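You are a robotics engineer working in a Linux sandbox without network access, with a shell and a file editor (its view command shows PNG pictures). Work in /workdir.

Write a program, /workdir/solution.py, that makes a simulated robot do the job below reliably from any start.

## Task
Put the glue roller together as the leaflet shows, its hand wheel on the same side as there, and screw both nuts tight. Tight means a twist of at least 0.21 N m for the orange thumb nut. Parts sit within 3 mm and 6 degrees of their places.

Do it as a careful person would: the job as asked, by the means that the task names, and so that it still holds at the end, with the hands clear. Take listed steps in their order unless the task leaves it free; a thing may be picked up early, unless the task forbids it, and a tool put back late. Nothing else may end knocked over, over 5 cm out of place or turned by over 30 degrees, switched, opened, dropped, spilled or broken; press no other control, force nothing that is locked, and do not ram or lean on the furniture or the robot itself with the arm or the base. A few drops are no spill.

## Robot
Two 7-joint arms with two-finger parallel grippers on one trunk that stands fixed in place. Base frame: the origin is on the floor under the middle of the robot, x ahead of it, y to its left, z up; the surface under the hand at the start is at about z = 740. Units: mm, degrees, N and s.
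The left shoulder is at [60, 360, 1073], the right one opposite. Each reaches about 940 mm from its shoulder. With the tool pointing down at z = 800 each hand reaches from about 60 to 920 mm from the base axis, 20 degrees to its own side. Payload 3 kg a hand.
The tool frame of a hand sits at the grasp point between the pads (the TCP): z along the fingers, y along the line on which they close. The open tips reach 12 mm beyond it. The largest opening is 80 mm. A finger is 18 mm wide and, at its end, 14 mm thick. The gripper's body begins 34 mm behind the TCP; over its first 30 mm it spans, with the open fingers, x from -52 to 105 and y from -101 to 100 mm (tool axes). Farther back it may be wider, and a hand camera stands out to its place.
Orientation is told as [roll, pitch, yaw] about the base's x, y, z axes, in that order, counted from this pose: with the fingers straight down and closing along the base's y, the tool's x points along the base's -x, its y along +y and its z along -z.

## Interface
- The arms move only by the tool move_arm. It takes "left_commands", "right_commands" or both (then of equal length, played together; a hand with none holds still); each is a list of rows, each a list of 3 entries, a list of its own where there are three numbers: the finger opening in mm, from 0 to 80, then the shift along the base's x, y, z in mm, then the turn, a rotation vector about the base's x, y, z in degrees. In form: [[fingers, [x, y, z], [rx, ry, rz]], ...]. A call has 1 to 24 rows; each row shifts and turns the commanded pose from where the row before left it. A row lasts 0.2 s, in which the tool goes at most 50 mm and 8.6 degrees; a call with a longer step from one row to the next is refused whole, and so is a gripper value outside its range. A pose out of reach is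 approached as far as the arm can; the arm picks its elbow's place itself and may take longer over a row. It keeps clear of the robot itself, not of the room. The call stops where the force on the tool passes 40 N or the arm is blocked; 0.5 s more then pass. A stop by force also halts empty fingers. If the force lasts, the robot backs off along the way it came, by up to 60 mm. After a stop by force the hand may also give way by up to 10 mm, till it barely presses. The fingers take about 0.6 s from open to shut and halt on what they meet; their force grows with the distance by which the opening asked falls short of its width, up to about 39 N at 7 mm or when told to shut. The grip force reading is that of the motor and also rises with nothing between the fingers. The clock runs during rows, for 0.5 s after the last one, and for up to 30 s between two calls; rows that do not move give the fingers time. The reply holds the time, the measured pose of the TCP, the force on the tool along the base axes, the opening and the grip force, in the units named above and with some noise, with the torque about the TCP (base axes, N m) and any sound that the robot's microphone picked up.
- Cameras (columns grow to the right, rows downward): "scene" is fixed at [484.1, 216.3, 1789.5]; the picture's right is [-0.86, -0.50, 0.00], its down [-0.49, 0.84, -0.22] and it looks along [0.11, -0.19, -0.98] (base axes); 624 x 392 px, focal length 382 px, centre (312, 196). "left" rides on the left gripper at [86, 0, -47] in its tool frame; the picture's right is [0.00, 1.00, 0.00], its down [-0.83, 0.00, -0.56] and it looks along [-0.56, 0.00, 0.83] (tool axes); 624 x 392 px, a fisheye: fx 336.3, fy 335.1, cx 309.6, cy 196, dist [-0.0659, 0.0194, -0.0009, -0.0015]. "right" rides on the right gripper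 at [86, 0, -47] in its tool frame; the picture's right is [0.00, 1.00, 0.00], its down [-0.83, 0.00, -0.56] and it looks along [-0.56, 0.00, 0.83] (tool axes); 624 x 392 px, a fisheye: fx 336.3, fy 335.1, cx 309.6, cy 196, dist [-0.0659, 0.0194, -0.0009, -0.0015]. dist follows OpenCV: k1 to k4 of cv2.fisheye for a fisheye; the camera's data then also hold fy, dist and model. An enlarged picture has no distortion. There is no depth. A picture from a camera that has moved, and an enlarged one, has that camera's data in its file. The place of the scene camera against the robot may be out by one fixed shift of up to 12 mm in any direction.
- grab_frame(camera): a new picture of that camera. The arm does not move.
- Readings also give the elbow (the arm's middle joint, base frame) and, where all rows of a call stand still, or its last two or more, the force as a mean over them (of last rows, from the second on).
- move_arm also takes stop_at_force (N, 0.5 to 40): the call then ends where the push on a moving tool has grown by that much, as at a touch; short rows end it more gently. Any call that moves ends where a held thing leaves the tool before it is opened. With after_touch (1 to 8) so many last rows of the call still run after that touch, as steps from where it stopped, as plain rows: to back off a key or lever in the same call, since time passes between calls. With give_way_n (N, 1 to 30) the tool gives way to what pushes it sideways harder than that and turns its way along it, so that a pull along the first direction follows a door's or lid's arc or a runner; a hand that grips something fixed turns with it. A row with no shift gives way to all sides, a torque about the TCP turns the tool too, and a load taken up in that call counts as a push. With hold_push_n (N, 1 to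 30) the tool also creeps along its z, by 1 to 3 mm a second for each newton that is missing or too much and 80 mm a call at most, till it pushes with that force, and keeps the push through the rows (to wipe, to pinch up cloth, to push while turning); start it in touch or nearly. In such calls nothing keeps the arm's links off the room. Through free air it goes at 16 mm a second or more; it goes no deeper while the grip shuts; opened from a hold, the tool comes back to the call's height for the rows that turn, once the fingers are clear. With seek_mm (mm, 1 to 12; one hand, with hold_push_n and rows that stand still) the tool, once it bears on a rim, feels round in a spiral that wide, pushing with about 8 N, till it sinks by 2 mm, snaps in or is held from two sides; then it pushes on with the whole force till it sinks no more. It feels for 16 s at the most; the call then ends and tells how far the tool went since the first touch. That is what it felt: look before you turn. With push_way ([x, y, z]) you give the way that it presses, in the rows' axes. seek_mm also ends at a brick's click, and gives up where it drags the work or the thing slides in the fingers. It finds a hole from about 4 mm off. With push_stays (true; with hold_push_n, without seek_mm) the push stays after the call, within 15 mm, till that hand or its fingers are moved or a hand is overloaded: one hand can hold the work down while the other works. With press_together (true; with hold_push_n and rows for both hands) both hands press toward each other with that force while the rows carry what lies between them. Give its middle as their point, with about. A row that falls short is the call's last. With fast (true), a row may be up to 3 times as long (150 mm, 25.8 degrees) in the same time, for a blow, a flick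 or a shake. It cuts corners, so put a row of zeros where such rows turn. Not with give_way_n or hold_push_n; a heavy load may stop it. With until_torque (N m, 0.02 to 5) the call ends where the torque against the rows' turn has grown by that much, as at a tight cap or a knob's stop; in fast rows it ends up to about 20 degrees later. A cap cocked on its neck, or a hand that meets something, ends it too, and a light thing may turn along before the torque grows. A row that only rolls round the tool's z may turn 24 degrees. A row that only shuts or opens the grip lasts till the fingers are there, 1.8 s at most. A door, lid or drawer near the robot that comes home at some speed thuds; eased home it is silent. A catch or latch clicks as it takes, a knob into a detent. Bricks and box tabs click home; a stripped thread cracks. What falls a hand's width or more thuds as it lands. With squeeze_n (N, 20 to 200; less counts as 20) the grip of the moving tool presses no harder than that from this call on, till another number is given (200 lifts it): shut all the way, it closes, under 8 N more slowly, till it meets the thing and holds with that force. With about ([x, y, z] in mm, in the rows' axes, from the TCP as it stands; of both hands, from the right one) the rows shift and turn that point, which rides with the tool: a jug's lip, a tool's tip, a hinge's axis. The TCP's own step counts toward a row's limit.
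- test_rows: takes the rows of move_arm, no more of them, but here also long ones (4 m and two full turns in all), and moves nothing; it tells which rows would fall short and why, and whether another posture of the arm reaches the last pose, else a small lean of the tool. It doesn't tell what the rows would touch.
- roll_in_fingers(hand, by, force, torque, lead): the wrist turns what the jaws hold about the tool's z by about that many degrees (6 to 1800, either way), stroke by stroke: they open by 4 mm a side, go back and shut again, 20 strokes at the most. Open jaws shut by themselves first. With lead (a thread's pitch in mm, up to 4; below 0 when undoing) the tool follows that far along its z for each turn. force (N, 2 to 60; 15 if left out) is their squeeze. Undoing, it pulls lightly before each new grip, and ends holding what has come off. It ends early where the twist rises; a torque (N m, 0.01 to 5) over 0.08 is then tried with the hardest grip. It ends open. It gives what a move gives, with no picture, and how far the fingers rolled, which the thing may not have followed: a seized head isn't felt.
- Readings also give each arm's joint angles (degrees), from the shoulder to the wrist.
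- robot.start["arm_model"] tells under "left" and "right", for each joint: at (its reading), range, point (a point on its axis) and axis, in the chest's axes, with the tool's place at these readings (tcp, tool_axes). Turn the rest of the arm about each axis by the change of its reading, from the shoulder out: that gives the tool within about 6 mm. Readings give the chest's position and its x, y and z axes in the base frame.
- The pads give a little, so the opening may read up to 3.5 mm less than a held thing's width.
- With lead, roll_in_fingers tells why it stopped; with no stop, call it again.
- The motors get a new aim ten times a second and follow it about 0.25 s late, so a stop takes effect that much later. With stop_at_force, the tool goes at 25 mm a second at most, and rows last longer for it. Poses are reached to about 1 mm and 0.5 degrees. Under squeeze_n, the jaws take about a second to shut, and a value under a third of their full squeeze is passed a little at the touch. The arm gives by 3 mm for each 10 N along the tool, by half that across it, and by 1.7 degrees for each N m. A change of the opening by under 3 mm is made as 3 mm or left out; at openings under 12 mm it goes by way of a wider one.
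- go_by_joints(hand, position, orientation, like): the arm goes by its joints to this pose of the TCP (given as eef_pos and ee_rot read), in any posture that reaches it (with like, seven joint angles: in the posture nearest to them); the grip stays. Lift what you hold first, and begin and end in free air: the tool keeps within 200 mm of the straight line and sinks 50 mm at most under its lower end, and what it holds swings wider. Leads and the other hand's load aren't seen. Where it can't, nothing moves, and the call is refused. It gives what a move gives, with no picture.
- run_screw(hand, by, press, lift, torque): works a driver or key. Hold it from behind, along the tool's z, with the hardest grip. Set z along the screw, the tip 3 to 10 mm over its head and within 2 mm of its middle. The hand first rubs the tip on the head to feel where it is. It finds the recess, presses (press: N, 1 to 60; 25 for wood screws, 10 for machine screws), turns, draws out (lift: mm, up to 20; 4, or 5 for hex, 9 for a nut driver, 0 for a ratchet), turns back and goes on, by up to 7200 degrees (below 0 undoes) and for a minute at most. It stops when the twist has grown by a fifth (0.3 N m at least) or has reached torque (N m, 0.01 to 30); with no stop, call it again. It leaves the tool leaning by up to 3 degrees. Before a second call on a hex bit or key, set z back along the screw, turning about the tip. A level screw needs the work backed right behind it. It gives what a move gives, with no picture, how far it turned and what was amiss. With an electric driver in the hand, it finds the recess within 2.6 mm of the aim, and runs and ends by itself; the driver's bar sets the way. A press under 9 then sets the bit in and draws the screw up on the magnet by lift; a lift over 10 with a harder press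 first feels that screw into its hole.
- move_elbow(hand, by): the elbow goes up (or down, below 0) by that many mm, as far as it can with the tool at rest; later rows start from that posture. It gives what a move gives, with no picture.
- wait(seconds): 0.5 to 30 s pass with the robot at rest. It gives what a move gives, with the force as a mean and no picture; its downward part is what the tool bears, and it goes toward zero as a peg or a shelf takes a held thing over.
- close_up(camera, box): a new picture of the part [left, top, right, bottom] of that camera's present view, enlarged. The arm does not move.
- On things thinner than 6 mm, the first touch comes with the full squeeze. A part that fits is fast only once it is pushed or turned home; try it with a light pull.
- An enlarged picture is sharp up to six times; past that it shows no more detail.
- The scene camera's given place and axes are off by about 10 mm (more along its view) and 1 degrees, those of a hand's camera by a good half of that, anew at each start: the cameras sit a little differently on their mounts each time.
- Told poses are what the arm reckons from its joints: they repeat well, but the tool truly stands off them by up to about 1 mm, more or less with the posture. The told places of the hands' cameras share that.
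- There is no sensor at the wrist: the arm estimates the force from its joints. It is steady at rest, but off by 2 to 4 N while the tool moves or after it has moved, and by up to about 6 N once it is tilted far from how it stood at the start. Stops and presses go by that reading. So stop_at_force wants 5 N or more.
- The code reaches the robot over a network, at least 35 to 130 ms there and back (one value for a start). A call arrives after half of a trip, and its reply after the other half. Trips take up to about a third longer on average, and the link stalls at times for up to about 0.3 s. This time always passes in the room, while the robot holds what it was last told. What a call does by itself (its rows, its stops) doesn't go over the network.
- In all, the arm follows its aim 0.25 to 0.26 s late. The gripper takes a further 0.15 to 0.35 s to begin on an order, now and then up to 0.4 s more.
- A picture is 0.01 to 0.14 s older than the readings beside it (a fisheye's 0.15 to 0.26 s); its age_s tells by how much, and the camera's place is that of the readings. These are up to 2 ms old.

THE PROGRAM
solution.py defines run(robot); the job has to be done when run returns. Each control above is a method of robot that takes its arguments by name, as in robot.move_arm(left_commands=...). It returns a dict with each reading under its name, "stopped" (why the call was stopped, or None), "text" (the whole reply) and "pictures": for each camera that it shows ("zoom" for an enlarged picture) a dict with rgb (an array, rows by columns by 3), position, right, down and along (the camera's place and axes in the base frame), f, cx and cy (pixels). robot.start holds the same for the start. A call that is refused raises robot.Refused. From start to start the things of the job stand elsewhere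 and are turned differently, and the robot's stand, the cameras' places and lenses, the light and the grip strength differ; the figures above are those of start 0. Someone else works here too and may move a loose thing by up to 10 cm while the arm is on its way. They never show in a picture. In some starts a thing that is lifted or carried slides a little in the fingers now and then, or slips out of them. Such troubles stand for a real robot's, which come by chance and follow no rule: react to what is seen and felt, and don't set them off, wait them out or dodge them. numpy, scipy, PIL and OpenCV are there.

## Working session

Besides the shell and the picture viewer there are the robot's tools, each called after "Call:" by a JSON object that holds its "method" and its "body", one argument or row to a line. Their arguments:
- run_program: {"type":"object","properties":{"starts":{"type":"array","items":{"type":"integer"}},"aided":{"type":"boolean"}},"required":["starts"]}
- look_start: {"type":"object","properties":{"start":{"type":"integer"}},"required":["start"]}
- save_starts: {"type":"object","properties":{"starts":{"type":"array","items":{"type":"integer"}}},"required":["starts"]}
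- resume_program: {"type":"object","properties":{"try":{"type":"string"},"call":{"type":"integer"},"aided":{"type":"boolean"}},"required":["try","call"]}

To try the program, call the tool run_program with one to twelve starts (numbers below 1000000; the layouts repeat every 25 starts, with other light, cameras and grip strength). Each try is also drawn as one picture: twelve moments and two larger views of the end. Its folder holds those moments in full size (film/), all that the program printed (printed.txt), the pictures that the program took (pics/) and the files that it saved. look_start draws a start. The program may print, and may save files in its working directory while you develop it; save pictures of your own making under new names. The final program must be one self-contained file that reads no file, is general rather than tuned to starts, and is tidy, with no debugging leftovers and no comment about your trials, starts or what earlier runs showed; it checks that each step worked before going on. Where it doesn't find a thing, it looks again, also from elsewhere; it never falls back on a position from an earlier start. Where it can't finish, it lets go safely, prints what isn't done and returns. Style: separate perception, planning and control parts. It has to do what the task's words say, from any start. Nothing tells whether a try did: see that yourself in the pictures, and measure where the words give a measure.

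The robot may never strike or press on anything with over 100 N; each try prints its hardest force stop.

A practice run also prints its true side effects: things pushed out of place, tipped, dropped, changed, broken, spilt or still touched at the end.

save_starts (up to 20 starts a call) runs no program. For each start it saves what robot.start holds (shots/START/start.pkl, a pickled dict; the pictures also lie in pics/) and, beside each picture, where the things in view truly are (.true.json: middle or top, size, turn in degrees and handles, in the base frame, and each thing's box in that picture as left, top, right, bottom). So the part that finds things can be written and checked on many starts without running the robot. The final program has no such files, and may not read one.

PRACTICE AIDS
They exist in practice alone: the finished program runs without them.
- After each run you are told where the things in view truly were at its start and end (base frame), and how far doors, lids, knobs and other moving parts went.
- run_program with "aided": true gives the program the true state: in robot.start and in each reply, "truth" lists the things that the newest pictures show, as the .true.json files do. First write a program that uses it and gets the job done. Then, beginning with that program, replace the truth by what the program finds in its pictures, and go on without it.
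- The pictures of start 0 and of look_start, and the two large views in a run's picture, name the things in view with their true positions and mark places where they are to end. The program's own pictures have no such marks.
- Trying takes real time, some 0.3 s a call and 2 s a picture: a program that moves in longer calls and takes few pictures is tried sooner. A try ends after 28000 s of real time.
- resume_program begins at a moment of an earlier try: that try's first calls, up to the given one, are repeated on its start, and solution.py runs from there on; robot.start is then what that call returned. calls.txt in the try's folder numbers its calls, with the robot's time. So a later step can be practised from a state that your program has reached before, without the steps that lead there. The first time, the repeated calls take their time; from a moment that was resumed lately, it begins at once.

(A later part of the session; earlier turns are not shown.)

View /workdir/tmp/d.png

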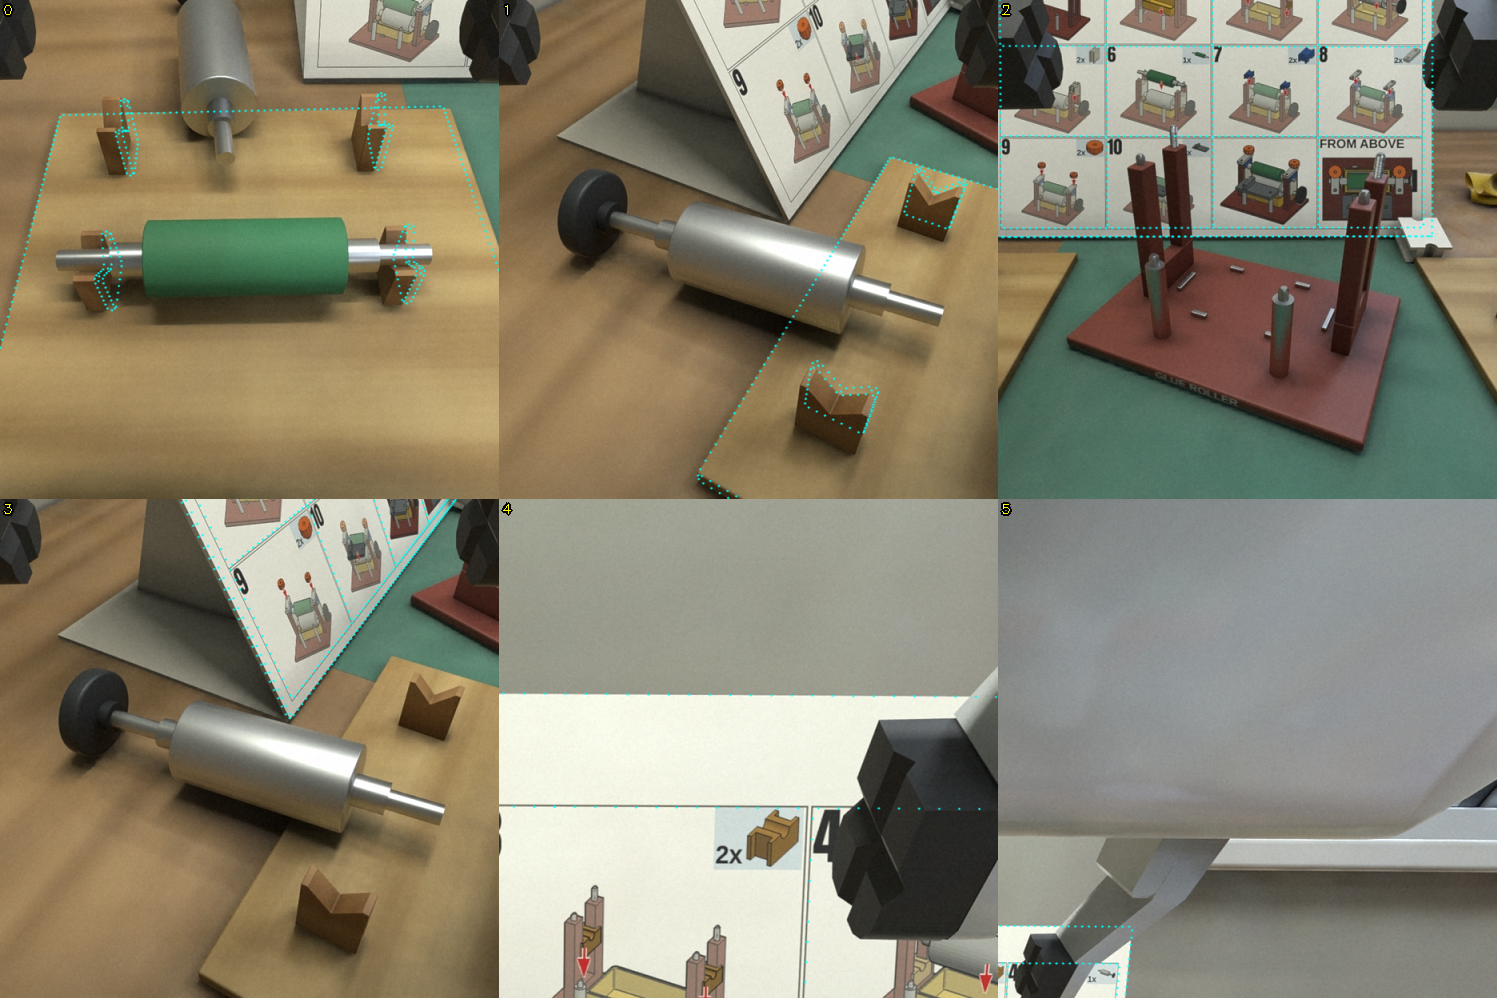

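```bash
cd /workdir; ls -la; ls src runs tmp | head -100; cat src/00_geometry.py
```

```text
total 88
drwxr-xr-x  8 agent agent 4096 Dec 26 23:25 .
drwxr-xr-x 22 root  root  4096 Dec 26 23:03 ..
-rw-r--r--  1 agent agent 2567 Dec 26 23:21 base.py
-rw-r--r--  1 agent agent 4398 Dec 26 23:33 dims.py
-rw-r--r--  1 agent agent  454 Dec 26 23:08 ex1.py
-rw-r--r--  1 agent agent  496 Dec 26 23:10 ex2.py
-rw-r--r--  1 agent agent 1549 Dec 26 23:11 ex3.py
-rw-r--r--  1 agent agent 1737 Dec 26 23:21 ex4.py
-rw-r--r--  1 agent agent 1308 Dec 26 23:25 ex5.py
-rw-r--r--  1 agent agent 4271 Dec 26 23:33 meas.py
drwxr-xr-x  2 agent agent 4096 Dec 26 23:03 pics
-rwxr-xr-x  1 agent agent  103 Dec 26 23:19 py
drwxr-xr-x  8 agent agent 4096 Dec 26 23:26 runs
-rw-r--r--  1 agent agent  881 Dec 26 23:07 sheet.py
drwxr-xr-x 32 agent agent 4096 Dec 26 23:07 shots
-rw-r--r--  1 agent agent 3875 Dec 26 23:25 solution.py
drwxr-xr-x  2 agent agent 4096 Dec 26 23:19 src
drwxr-xr-x  3 agent agent 4096 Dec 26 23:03 start0
-rw-r--r--  1 agent agent  678 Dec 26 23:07 tab.py
drwxr-xr-x  2 agent agent 4096 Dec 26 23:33 tmp
runs:
002_start1
004_start5
005_start5
006_start5
007_start5
008_start5

src:
00_geometry.py

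tmp:
XL.pkl
XL2.pkl
a.png
b.png
c.png
d.png
leaf.py
m1.py
m2.py
m3.py
m4.py
q.py
"""Assemble the glue roller: find each part by fitting its shape to the hand cameras' pictures,
plan a grasp that suits both the pick and the fit, put the part in, and check it."""
import itertools

import cv2
import numpy as np
from scipy.spatial import ConvexHull
from scipy.spatial.transform import Rotation

# ======================================================================================
# Geometry: poses are 4 x 4 matrices, lengths are in mm and angles in degrees
# ======================================================================================
EX, EY, EZ = np.eye(3)


def pose(position=(0, 0, 0), rotation=None):
    result = np.eye(4)
    result[:3, 3] = position
    if rotation is not None:
        result[:3, :3] = rotation
    return result


def shift(x=0.0, y=0.0, z=0.0):
    return pose((x, y, z))


def turn(axis, angle=1.0):
    return pose(rotation=Rotation.from_rotvec(np.asarray(axis, float) * angle, degrees=True).as_matrix())


def turn_about(point, axis, angle=1.0):
    return pose(point) @ turn(axis, angle) @ pose(-np.asarray(point, float))


def inverse(transform):
    back = transform[:3, :3].T
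    return pose(-back @ transform[:3, 3], back)


def apply(transform, points):
    return np.asarray(points, float) @ transform[:3, :3].T + transform[:3, 3]


def unit(vectors):
    vectors = np.asarray(vectors, float)
    return vectors / np.maximum(np.linalg.norm(vectors, axis=-1, keepdims=True), 1e-12)


def rotation_vector(transform):
    return Rotation.from_matrix(transform[:3, :3]).as_rotvec(degrees=True)


def angle_between(a, b):
    return float(np.degrees(np.arccos(np.clip(unit(a) @ unit(b), -1, 1))))


def difference(a, b):
    """Distance and angle between two poses."""
    return (float(np.linalg.norm(a[:3, 3] - b[:3, 3])),
            float(np.linalg.norm(rotation_vector(inverse(a) @ b))))


def heading(transform):
    return float(np.degrees(np.arctan2(transform[1, 0], transform[0, 0])))


def wrap(angle, period=360.0):
    return (angle + period / 2) % period - period / 2


def nudge(step):
    """Pose for a small shift (mm) and turn (radians)."""
    return pose(step[:3], Rotation.from_rotvec(step[3:]).as_matrix())


def align(a, b):
    """Smallest turn that takes direction a to direction b."""
    axis = np.cross(a, b)
    if np.linalg.norm(axis) < 1e-9:
        axis = np.cross(a, EX if abs(unit(a)[0]) < 0.9 else EY)
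    return turn(unit(axis), angle_between(a, b))


def blend(a, b, share):
    """Pose on the straight way from a to b."""
    result = turn(rotation_vector(b @ inverse(a)), share) @ a
    result[:3, 3] = a[:3, 3] + share * (b[:3, 3] - a[:3, 3])
    return result


def arc(centre, radius, start, end, count):
    angles = np.radians(np.linspace(start, end, count))
    return [(centre[0] + radius * np.cos(a), centre[1] + radius * np.sin(a)) for a in angles]


def circle(centre, radius, count=32):
    return arc(centre, radius, 0, 360, count + 1)[:-1]


def rectangle(x0, x1, y0, y1, radius=0.0):
    if not radius:
        return [(x0, y0), (x1, y0), (x1, y1), (x0, y1)]
    corners = [(x0 + radius, y0 + radius), (x1 - radius, y0 + radius),
               (x1 - radius, y1 - radius), (x0 + radius, y1 - radius)]
    return [p for k, c in enumerate(corners) for p in arc(c, radius, 180 + 90 * k, 270 + 90 * k, 6)]


ALONG_X = pose(rotation=np.array([EY, EZ, EX]).T)


class Solids:
    """A union of convex bodies, each given by the points that span it."""

    def __init__(self, bodies):
        self.bodies = [np.asarray(body, float) for body in bodies]
        planes = [np.unique(ConvexHull(body).equations.round(5), axis=0) for body in self.bodies]
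        self.starts = np.cumsum([0] + [len(p) for p in planes[:-1]])
        self.planes = np.vstack(planes).astype(np.float32)
        self.corners = np.vstack(self.bodies)
        self.low, self.high = self.corners.min(0), self.corners.max(0)

    def heights(self, points):
        return self.planes[:, :3] @ np.asarray(points, np.float32).T + self.planes[:, 3:]

    def distance(self, points):
        """Lower bound of each point's distance, negative inside."""
        return np.maximum.reduceat(self.heights(points), self.starts).min(0)

    def hides(self, points, eye, skin=0.25):
        """Whether the line from each point to the eye runs through a body."""
        near = self.heights(points) + skin
        rate = self.heights(eye[None]) + skin - near
        rate[np.abs(rate) < 1e-6] = 1e-6
        meet = -near / rate
        enter = np.maximum.reduceat(np.where(rate < 0, meet, 0), self.starts)
        leave = np.minimum.reduceat(np.where(rate > 0, meet, 1), self.starts)
        return (np.maximum(enter, 0) < np.minimum(leave, 1)).any(0)


class Shape:
    """A rigid thing: points on its edges for fitting it to pictures, and solids for what it fills."""

    def __init__(self, spacing, bevel=0.0):
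        self.spacing, self.bevel = spacing, bevel
        self._edges, self._bodies = [], []

    def edge(self, a, b, face_a, face_b, place=np.eye(4), drawn=False):
        a, b = apply(place, a), apply(place, b)
        faces = unit([face_a, face_b]) @ place[:3, :3].T
        length = np.linalg.norm(b - a)
        count = max(1, round(round(length + 0.137) / self.spacing))
        creased = faces[0] @ faces[1] < np.cos(np.radians(28))
        traits = [creased or drawn, min(length / count / self.spacing, 1.0), self.bevel * creased]
        for share in (np.arange(count) + 0.5) / count:
            self._edges.append(np.r_[a + share * (b - a), (b - a) / length, faces.ravel(), traits])

    def body(self, points, place=np.eye(4)):
        self._bodies.append(apply(place, points))

    def block(self, outline, low, high, place=np.eye(4)):
        self.body([(x, y, z) for x, y in outline for z in (low, high)], place)

    def walls(self, outline, low, high, place=np.eye(4), rims=(True, True)):
        """Edges of a counter-clockwise outline that is drawn out from low to high."""
        outline = np.asarray(outline, float)
        sides = np.roll(outline, -1, 0) - outline
        faces = np.c_[sides[:, 1], -sides[:, 0], np.zeros(len(sides))]
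        for k, (corner, side) in enumerate(zip(outline, sides)):
            self.edge((*corner, low), (*corner, high), faces[k - 1], faces[k], place)
            for z, cap, wanted in zip((low, high), (-EZ, EZ), rims):
                if wanted:
                    self.edge((*corner, z), (*(corner + side), z), faces[k], cap, place)

    def rim(self, outline, z, face, place=np.eye(4)):
        """An outline that shows whenever the face that it lies in does."""
        for a, b in zip(outline, np.roll(outline, -1, 0)):
            self.edge((*a, z), (*b, z), face, face, place, drawn=True)

    def prism(self, outline, low, high, place=np.eye(4), rims=(True, True)):
        self.walls(outline, low, high, place, rims)
        self.block(outline, low, high, place)

    def lathe(self, profile, place=np.eye(4), count=32, rims=(True, True)):
        """A convex turned body from (radius, z) pairs with rising z."""
        profile = np.asarray(profile, float)
        slopes = [(0, -1)] + [(dz, -dr) for dr, dz in np.diff(profile, axis=0)] + [(0, 1)]
        wanted = [rims[0]] + [True] * (len(profile) - 2) + [rims[1]]

        def at(pair, k):
            angle = 2 * np.pi * k / count
            return pair[0] * np.cos(angle), pair[0] * np.sin(angle), pair[1]

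        for k in range(count):
            for i, ring in enumerate(profile):
                if wanted[i]:
                    self.edge(at(ring, k), at(ring, k + 1), at(slopes[i], k + 0.5),
                              at(slopes[i + 1], k + 0.5), place)
                if i:
                    self.edge(at(profile[i - 1], k), at(ring, k), at(slopes[i], k - 0.5),
                              at(slopes[i], k + 0.5), place)
        self.body([at(ring, k * count / 16) for ring in profile for k in range(16)], place)

    def finish(self):
        table = np.array(self._edges)
        self.points, self.tangents, self.face_a, self.face_b = np.split(table[:, :12], 4, axis=1)
        self.sharp, self.weights, self.bevels = table[:, 12] > 0, table[:, 13], table[:, 14:]
        self.solids = Solids(self._bodies)
        self.centre = (self.solids.low + self.solids.high) / 2
        self.radius = float(np.linalg.norm(self.solids.corners - self.centre, axis=1).max())
        self.cloud = self.points[np.unique(np.floor(self.points / 3), axis=0, return_index=True)[1]]
        return self

    def facing(self, eye):
        """Indices of the edge points that an eye at this place can see."""
        sight = eye - self.points
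        front_a, front_b = (self.face_a * sight).sum(1) > 0, (self.face_b * sight).sum(1) > 0
        index = np.flatnonzero((front_a != front_b) | (self.sharp & front_a))
        return index[~self.solids.hides(self.points[index], eye)]

    def seen_at(self, index, eye):
        """Where these edge points show, their rounding allowed for, and how exactly (0 to 1)."""
        points, bevels = self.points[index], self.bevels[index]
        face_a, face_b, sight = self.face_a[index], self.face_b[index], eye - self.points[index]
        outline = ((face_a * sight).sum(1) * (face_b * sight).sum(1) < 0)[:, None]
        middle = unit(face_a + face_b)
        grazing = unit(np.cross(self.tangents[index], sight))
        grazing *= np.sign((grazing * middle).sum(1, keepdims=True))
        core = points - bevels * middle / np.maximum((middle * face_a).sum(1, keepdims=True), 0.5)
        return (core + bevels * np.where(outline, grazing, middle),
                np.where(outline, 1.0, 1 / (1 + 3 * bevels))[:, 0])
```

```bash
cd /workdir; cat base.py; cat dims.py; cat meas.py; cat tab.py; cat sheet.py
```

```text
import numpy as np, cv2, pickle
from scipy.spatial.transform import Rotation as Rot
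R0=np.diag([-1.,1,-1])
def ori(r=0,p=0,y=0): return Rot.from_euler('xyz',[r,p,y],degrees=True).as_matrix()@R0
class X:
    def __init__(s,robot):
        s.r=robot; s.last=robot.start; s.n=0
        s.gap={h:80. for h in('left','right')}
    def pose(s,h): return np.array(s.last[h+'_eef_pos']),ori(*s.last[h+'_ee_rot'])
    def go(s,h,p,R=None,gap=None,step=45,astep=8,hold=0,**kw):
        if gap is not None: s.gap[h]=gap
        p0,Rc=s.pose(h)
        if R is None: R=Rc
        d=np.array(p,float)-p0; w=Rot.from_matrix(R@Rc.T).as_rotvec(degrees=True)
        n=max(1,int(np.ceil(max(np.linalg.norm(d)/step,np.linalg.norm(w)/astep))))
        rows=[[s.gap[h],list(d/n),list(w/n)]]*n+[[s.gap[h],[0,0,0],[0,0,0]]]*hold
        for i in range(0,len(rows),24):
            s.last=s.r.move_arm(**{h+'_commands':rows[i:i+24]},**kw)
            for l in s.last['text'].split('\n'):
                if 'reach' in l or 'short' in l: print(np.round(p),l,s.last[h+'_joint angles'])
            if s.last['stopped']: print('STOP',s.last['stopped']);break
        return s.last
    def save(s,name,rep):
        pickle.dump(rep,open(name+'.pkl','wb'))
        for c,p in rep['pictures'].items(): cv2.imwrite(f'{name}_{c}.png',p['rgb'][:,:,::-1])
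    def zoom(s,h,target,half,name=None):
        """close-up round a 3D point, half = half width in mm"""
        p,R=s.pose(h); cam=s.r.start['pictures'][h]
        R00=ori(*s.r.start[h+'_ee_rot']); p00=np.array(s.r.start[h+'_eef_pos'])
        C=R@R00.T@np.array([cam['right'],cam['down'],cam['along']]).T; c=p+R@R00.T@(cam['position']-p00)
        q=C.T@(np.array(target,float)-c); d=np.linalg.norm(q)
        th=np.arctan2(np.hypot(q[0],q[1]),q[2]); k=cam['dist']
        td=th*(1+k[0]*th**2+k[1]*th**4+k[2]*th**6+k[3]*th**8); rr=np.hypot(q[0],q[1])+1e-9
        u=cam['cx']+cam['f']*td*q[0]/rr; v=cam['cy']+cam['fy']*td*q[1]/rr; w=cam['f']*half/d
        box=[int(max(0,u-w)),int(max(0,v-w)),int(min(624,u+w)),int(min(392,v+w))]
        try: r=s.r.close_up(camera=h,box=box)
        except s.r.Refused as e: print('zoom refused',box,e);return
        r['tcp']=(p,R); r['hand']=h; r['target']=target
        if name: s.save(name,r)
        return r
    def view(s,h,target,yaw,pitch,D,up=0):
        R=ori(0,0,yaw)@Rot.from_euler('y',pitch,degrees=True).as_matrix()
        a=np.radians(34.17+up); d=np.array([-np.sin(a),0,np.cos(a)])
        p=np.array(target,float)-R@(np.array([86,0,-47.])+D*d)
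        r=s.go(h,p,R,hold=2)
        pass
# development: parametric shapes for measuring
exec(open('/workdir/src/00_geometry.py').read())
def frame(L=100,y0=-88,y1=52,t=10,z0=0,ux=72,uw=6,yi=12.6,yo=28.4,sad=34,top=112.5,py=20.5,pr=3,pt=120,st=128,px=42,pyy=-58,pR=6,ph=65,ppt=72.5,lx=28,ly=32,ll=6,lw=1.5,lh=3.5,ex=57,el=12,ch=2.5,tip=1.8,b0=1.5,b1=1.,b2=.5):
    s=Shape(3,b0)
    s.prism(rectangle(-L,L,y0,y1),z0,t)
    for g in(-1,1):
        s.bevel=b1
        s.walls([(-yo,t),(yo,t),(yo,top),(yi,top),(yi,sad),(-yi,sad),(-yi,top),(-yo,top)],g*ux-uw,g*ux+uw,ALONG_X)
        s.block(rectangle(-yo,yo,t,sad),g*ux-uw,g*ux+uw,ALONG_X)
        s.block(rectangle(-yo,-yi,t,top),g*ux-uw,g*ux+uw,ALONG_X)
        s.block(rectangle(yi,yo,t,top),g*ux-uw,g*ux+uw,ALONG_X)
        s.bevel=0
        s.lathe([(pr,top),(pr,pt-ch),(tip,pt)],shift(g*ux,-py),24)
        s.lathe([(pr,top),(pr,st-ch),(tip,st)],shift(g*ux,py),24)
        s.lathe([(pR,t),(pR,ph)],shift(g*px,pyy))
        s.lathe([(pr,ph),(pr,ppt-ch),(tip,ppt)],shift(g*px,pyy),24)
        s.bevel=b2
        for q in(-1,1): s.prism(rectangle(g*lx-ll,g*lx+ll,q*ly-lw,q*ly+lw),t,t+lh)
        s.prism(rectangle(g*ex-lw,g*ex+lw,-el,el),t,t+lh)
    return s.finish()
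def board(l=125,w=130,x=70,t=4,y0=10,y1=98,cw=14,h0=28,h1=40,v=11):
    s=Shape(4);s.prism(rectangle(-l,l,-w,w),0,8)
    for g in(-1,1):
      for y,h in((y0,h0),(y1,h1)):
        s.walls([(y-cw,8),(y+cw,8),(y+cw,h),(y+v,h),(y,h-v),(y-v,h),(y-cw,h)],g*x-t,g*x+t,ALONG_X);s.block(rectangle(y-cw,y+cw,8,h-v),g*x-t,g*x+t,ALONG_X)
    return s.finish()
def leaflet(w=210,l=298,a=28,z=1.,m=8,r0=10,r1=95,r2=180,r3=265,c=101):
    s=Shape(6);P=shift(0,0,z)@turn(EX,90-a);s.prism(rectangle(-w,w,0,l),-3,0,P)
    for y in(r0,r1,r2,r3):s.edge((-2*c,y,0),(2*c,y,0),EZ,EZ,P,True)
    for k in range(-2,3):s.edge((k*c,r0,0),(k*c,r3,0),EZ,EZ,P,True)
    return s.finish()
def bearing(h,top,bot,w=18,t=9.5,ti=6.5,c=12.5,r=5.3,dz=0.):
    s=Shape(1.5)
    def prof(w):
        a=np.degrees(np.arcsin(dz/r))
        o=[(-w,-h/2)]+(arc((0,-h/2-dz),r,180-a,a,11) if bot else [])+[(w,-h/2),(w,h/2)]+(arc((0,h/2+dz),r,-a,-180+a,11) if top else [])+[(-w,h/2)]
        return o
    for lo,hi,ww,rims in((-t,-ti,w,(1,1)),(ti,t,w,(1,1)),(-ti,ti,c,(0,0))):
        s.walls(prof(ww),lo,hi,ALONG_X,rims)
        s.block(rectangle(-ww,-r,-h/2,h/2),lo,hi,ALONG_X);s.block(rectangle(r,ww,-h/2,h/2),lo,hi,ALONG_X)
        s.block(rectangle(-ww,ww,-h/2+(r if bot else 0),h/2-(r if top else 0)),lo,hi,ALONG_X)
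    return s.finish()
def bronze(h=18,w=18,t=9.5,ti=6.5,c=12.5,r=5.3,dz=0.3): return bearing(h,1,0,w,t,ti,c,r,dz)
def nylon(h=43,w=18,t=9.5,ti=6.5,c=12.5,r=5.3,dz=0.3): return bearing(h,1,1,w,t,ti,c,r,dz)
def cap(h=17,w=18,t=9.5,ti=6.5,c=12.5,r=5.3,dz=0.3): return bearing(h,0,1,w,t,ti,c,r,dz)
def bar(w=9,l=30,h=4,y=21,r=3.6,rc=2):
    s=Shape(1.5);s.prism(rectangle(-w,w,-l,l,rc),-h,h)
    for g in(-1,1):s.rim(circle((0,g*y),r,20),h,EZ)
    return s.finish()
def table(l=56,w=26,t=8,x=42,r=3.6,rc=3,f0=-32,f1=-22,fw=23,h=24):
    s=Shape(2.5);s.prism(rectangle(-l,l,-w,w,rc),0,t);s.prism(rectangle(f0,f1,-fw,fw),t,h)
    for g in(-1,1):s.rim(circle((g*x,0),r,20),t,EZ)
    return s.finish()
def nut(R=15,r=13.8,h=17,hh=5,hr=8,hole=3.3,rm=14.3):
    s=Shape(1.5)
    o=[((R,rm,r,rm)[k%4]*np.cos(k*np.pi/24),(R,rm,r,rm)[k%4]*np.sin(k*np.pi/24)) for k in range(48)]
    s.walls(o,hh,h);s.block(circle((0,0),r,12),hh,h);s.lathe([(hr,0),(hr,hh)],rims=(1,0));s.rim(circle((0,0),hole,20),h,EZ)
    return s.finish()
def trough(l=54,w=29,h=30,t=2.5,rc=5,ri=3,b=1.):
    s=Shape(2.5,b);s.walls(rectangle(-l,l,-w,w,rc),0,h);s.rim(rectangle(-l+t,l-t,-w+t,w-t,ri),h,EZ)
    for g in(-1,1):
        s.block(rectangle(-l+2,l-2,g*w,g*(w-t)),0,h);s.block(rectangle(g*l,g*(l-t),-w+2,w-2),0,h)
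    s.block(rectangle(-l+2,l-2,-w+2,w-2),0,2)
    return s.finish()
def rubber(R=18,l=45,r1=7,l1=62,r2=5,l2=86):
    s=Shape(2.5);s.lathe([(R,-l),(R,l)],ALONG_X,48)
    for P in(ALONG_X,turn(EZ,180)@ALONG_X):
        s.lathe([(r1,l),(r1,l1)],P);s.lathe([(r2,l1),(r2,l2)],P)
    return s.finish()
def steel(R=22,l=45,r1=7,l1=62,r2=5,l2=86,h0=94,hr=9,w0=100,w1=112,W=25,b=2):
    s=Shape(2.5);s.lathe([(R,-l),(R,l)],ALONG_X,48)
    for P,e in((ALONG_X,h0),(turn(EZ,180)@ALONG_X,l2)):
        s.lathe([(r1,l),(r1,l1)],P);s.lathe([(r2,l1),(r2,e)],P)
    s.lathe([(hr,h0),(hr,w0)],ALONG_X);s.lathe([(W-b,w0),(W,w0+b),(W,w1-b),(W-b,w1)],ALONG_X,48)
    return s.finish()
import pickle,inspect,sys
from dims import *
from sheet import sheet
np.set_printoptions(precision=2,suppress=True,linewidth=170)
class V:
    def __init__(s,f):
        p=pickle.load(open(f,'rb'))['pictures']['zoom'];s.rgb=p['rgb'];s.f,s.c=p['f'],np.array([p['cx'],p['cy']])
        s.T=pose(p['position'],Rotation.from_matrix(np.array([p['right'],p['down'],p['along']]).T).as_matrix())
        g=cv2.GaussianBlur(100*np.log(s.rgb.astype(np.float32)+30),(0,0),1.0)
        s.gx=cv2.Sobel(g,-1,1,0,scale=1/8);s.gy=cv2.Sobel(g,-1,0,1,scale=1/8)
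    def proj(s,q):return s.f*q[:,:2]/q[:,2:]+s.c
    def match(s,uv,n,sig):
        R=int(2.5*sig)+2;st=np.arange(-R,R+1)
        P=(uv[:,None]+st[None,:,None]*n[:,None]).astype(np.float32)
        gx=cv2.remap(s.gx,P,None,cv2.INTER_LINEAR);gy=cv2.remap(s.gy,P,None,cv2.INTER_LINEAR)
        nx,ny=n[:,0,None,None],n[:,1,None,None]
        ac=np.linalg.norm(gx*nx+gy*ny,axis=2);al=np.linalg.norm(gy*nx-gx*ny,axis=2)
        m=ac[:,1:-1];pk=(m>=ac[:,:-2])&(m>ac[:,2:]);g=np.maximum(m-1.5*al[:,1:-1],0)
        sc=pk*g*g/(g*g+16)*(1+.15*np.log1p(g))*np.exp(-st[1:-1]**2/(2*sig*sig))
        b=sc.argmax(1);i=np.arange(len(b));a0,a1,a2=ac[i,b],ac[i,b+1],ac[i,b+2]
        return st[b+1]+np.clip(.5*(a2-a0)/np.maximum(2*a1-a0-a2,1e-6),-.5,.5),sc[i,b]
def fit(items,X,freeX,sigs=(8,5,3,2,1.5,1.5),vsig=(.3,.001),free=True):
    """items: dict(fn,par,T,views,fix). per view pose slack vsig"""
    for it in items:
        it.setdefault('par',{k:v.default for k,v in inspect.signature(it['fn']).parameters.items()});it.setdefault('D',[np.zeros(6) for v in it['views']])
    for sig in sigs:
      for rep in range(2):
        n=6;
        for it in items:
            it['keys']=[k for k in it['par'] if k not in it.get('fix',()) and free and sig<=5];it['o']=n;n+=6+len(it['keys'])+6*len(it['views'])
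        H=np.zeros((n,n));b=np.zeros(n);H[range(6),range(6)]+=np.r_[[.01]*3,[1e3]*3] if freeX else 1e14
        for it in items:
            s=it['fn'](**it['par']);dP=[]
            for k in it['keys']:
                s2=it['fn'](**{**it['par'],k:it['par'][k]+1e-4});dP.append(s2 if len(s2.points)==len(s.points) else s)
            o=it['o'];nk=len(dP);it['s']=s;it['sc']=[]
            for j in range(6):H[o+j,o+j]+=1 if j<3 else 100
            for j in range(nk):H[o+6+j,o+6+j]+=30
            for vi,v in enumerate(it['views']):
                C=inverse(v.T@X@nudge(it['D'][vi]))@it['T'];eye=inverse(C)[:3,3];idx=s.facing(eye);PP,ex=s.seen_at(idx,eye)
                q=apply(C,PP);uv=v.proj(q);ok=(uv>4).all(1)&(uv<619).all(1)&(q[:,2]>20);idx,q,uv,PP,ex=idx[ok],q[ok],uv[ok],PP[ok],ex[ok]
                t=unit(v.proj(q+.01*s.tangents[idx]@C[:3,:3].T)-uv);nn=np.c_[-t[:,1],t[:,0]]
                d,w=v.match(uv,nn,sig);it['sc'].append(np.average(w,weights=s.weights[idx]));w=w*ex*s.weights[idx]/(1+(d/sig*1.5)**2)
                G=v.f/q[:,2:]*np.c_[nn,-(nn*q[:,:2]).sum(1)/q[:,2]];Go=G@C[:3,:3]
                J=np.zeros((len(d),n));J[:,:6]=-np.c_[G,np.cross(q,G)];J[:,o:o+6]=np.c_[Go,np.cross(s.points[idx],Go)]
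                for j in range(nk):J[:,o+6+j]=(Go*(dP[j].seen_at(idx,eye)[0]-PP)/1e-4).sum(1)
                ov=o+6+nk+6*vi;J[:,ov:ov+6]=J[:,:6]
                H+=J.T@(J*w[:,None]);b+=J.T@(w*d)
                pr=10*np.r_[[vsig[0]**-2]*3,[vsig[1]**-2]*3];H[range(ov,ov+6),range(ov,ov+6)]+=pr;b[ov:ov+6]-=pr*it['D'][vi]
        x=np.linalg.solve(H,b);X=X@nudge(x[:6])
        for it in items:
            o=it['o'];it['T']=it['T']@nudge(x[o:o+6]);nk=len(it['keys'])
            for j,k in enumerate(it['keys']):it['par'][k]+=x[o+6+j]
            for vi in range(len(it['views'])):it['D'][vi]+=x[o+6+nk+6*vi:o+12+nk+6*vi]
    return X
def report(it):
    print(it['fn'].__name__,it['T'][:3,3],Rotation.from_matrix(it['T'][:3,:3]).as_euler('xyz',degrees=True),np.array(it['sc']),'\n   ',' '.join(f'{k}={v:.2f}' for k,v in it['par'].items()))
def draw(it,X,vi,z=1):
    v=it['views'][vi];s=it['s'];C=inverse(v.T@X@nudge(it['D'][vi]))@it['T'];idx=s.facing(inverse(C)[:3,3])
    im=cv2.resize(v.rgb[:,:,::-1],None,fx=z,fy=z,interpolation=cv2.INTER_CUBIC)
    for u in v.proj(apply(C,s.points[idx])):cv2.circle(im,tuple(int(a) for a in ((u+.5)*z-.5)*16),12,(255,255,0),-1,cv2.LINE_AA,4)
    return im[::-1,::-1]
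import json,glob,sys
def things(s):
    out={}
    for f in glob.glob(f'shots/{s}/pics/*.true.json'):
        for t in json.load(open(f))['things']:
            out[(t['name'],tuple(t['centre']))]=t
    return list(out.values())
if __name__=='__main__':
  import collections
  D=collections.defaultdict(list)
  for s in list(range(28))+[50,51]:
    for t in things(s): D[t['name']].append((s,t))
  for n,L in D.items():
    print(n,len(L),set(tuple(t['size']) for s,t in L), set(k for s,t in L for k in t))
    print('  ',' | '.join(f"{s}:{t['centre'][0]:.0f},{t['centre'][1]:.0f},{t['centre'][2]:.0f} y{t['yaw']:.0f}"+(f" T{t['tilt']}" if t.get('tilt') else '') for s,t in L))
import cv2,sys,numpy as np
def sheet(files,out,cols=3,scale=1,labels=None):
    ims=[]
    for i,f in enumerate(files):
        im=cv2.imread(f) if isinstance(f,str) else f
        if scale!=1: im=cv2.resize(im,None,fx=scale,fy=scale,interpolation=cv2.INTER_AREA if scale<1 else cv2.INTER_CUBIC)
        im=im.copy()
        t=labels[i] if labels else (f[-40:] if isinstance(f,str) else str(i))
        cv2.putText(im,t,(3,14),0,0.45,(0,0,0),3);cv2.putText(im,t,(3,14),0,0.45,(0,255,255),1)
        ims.append(im)
    h=max(i.shape[0] for i in ims);w=max(i.shape[1] for i in ims)
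    rows=(len(ims)+cols-1)//cols
    S=np.zeros((rows*h,cols*w,3),np.uint8)
    for i,im in enumerate(ims):
        r,c=divmod(i,cols);S[r*h:r*h+im.shape[0],c*w:c*w+im.shape[1]]=im
    cv2.imwrite(out,S)
if __name__=='__main__':
    sheet(sys.argv[4:],sys.argv[1],int(sys.argv[2]),float(sys.argv[3]))
```

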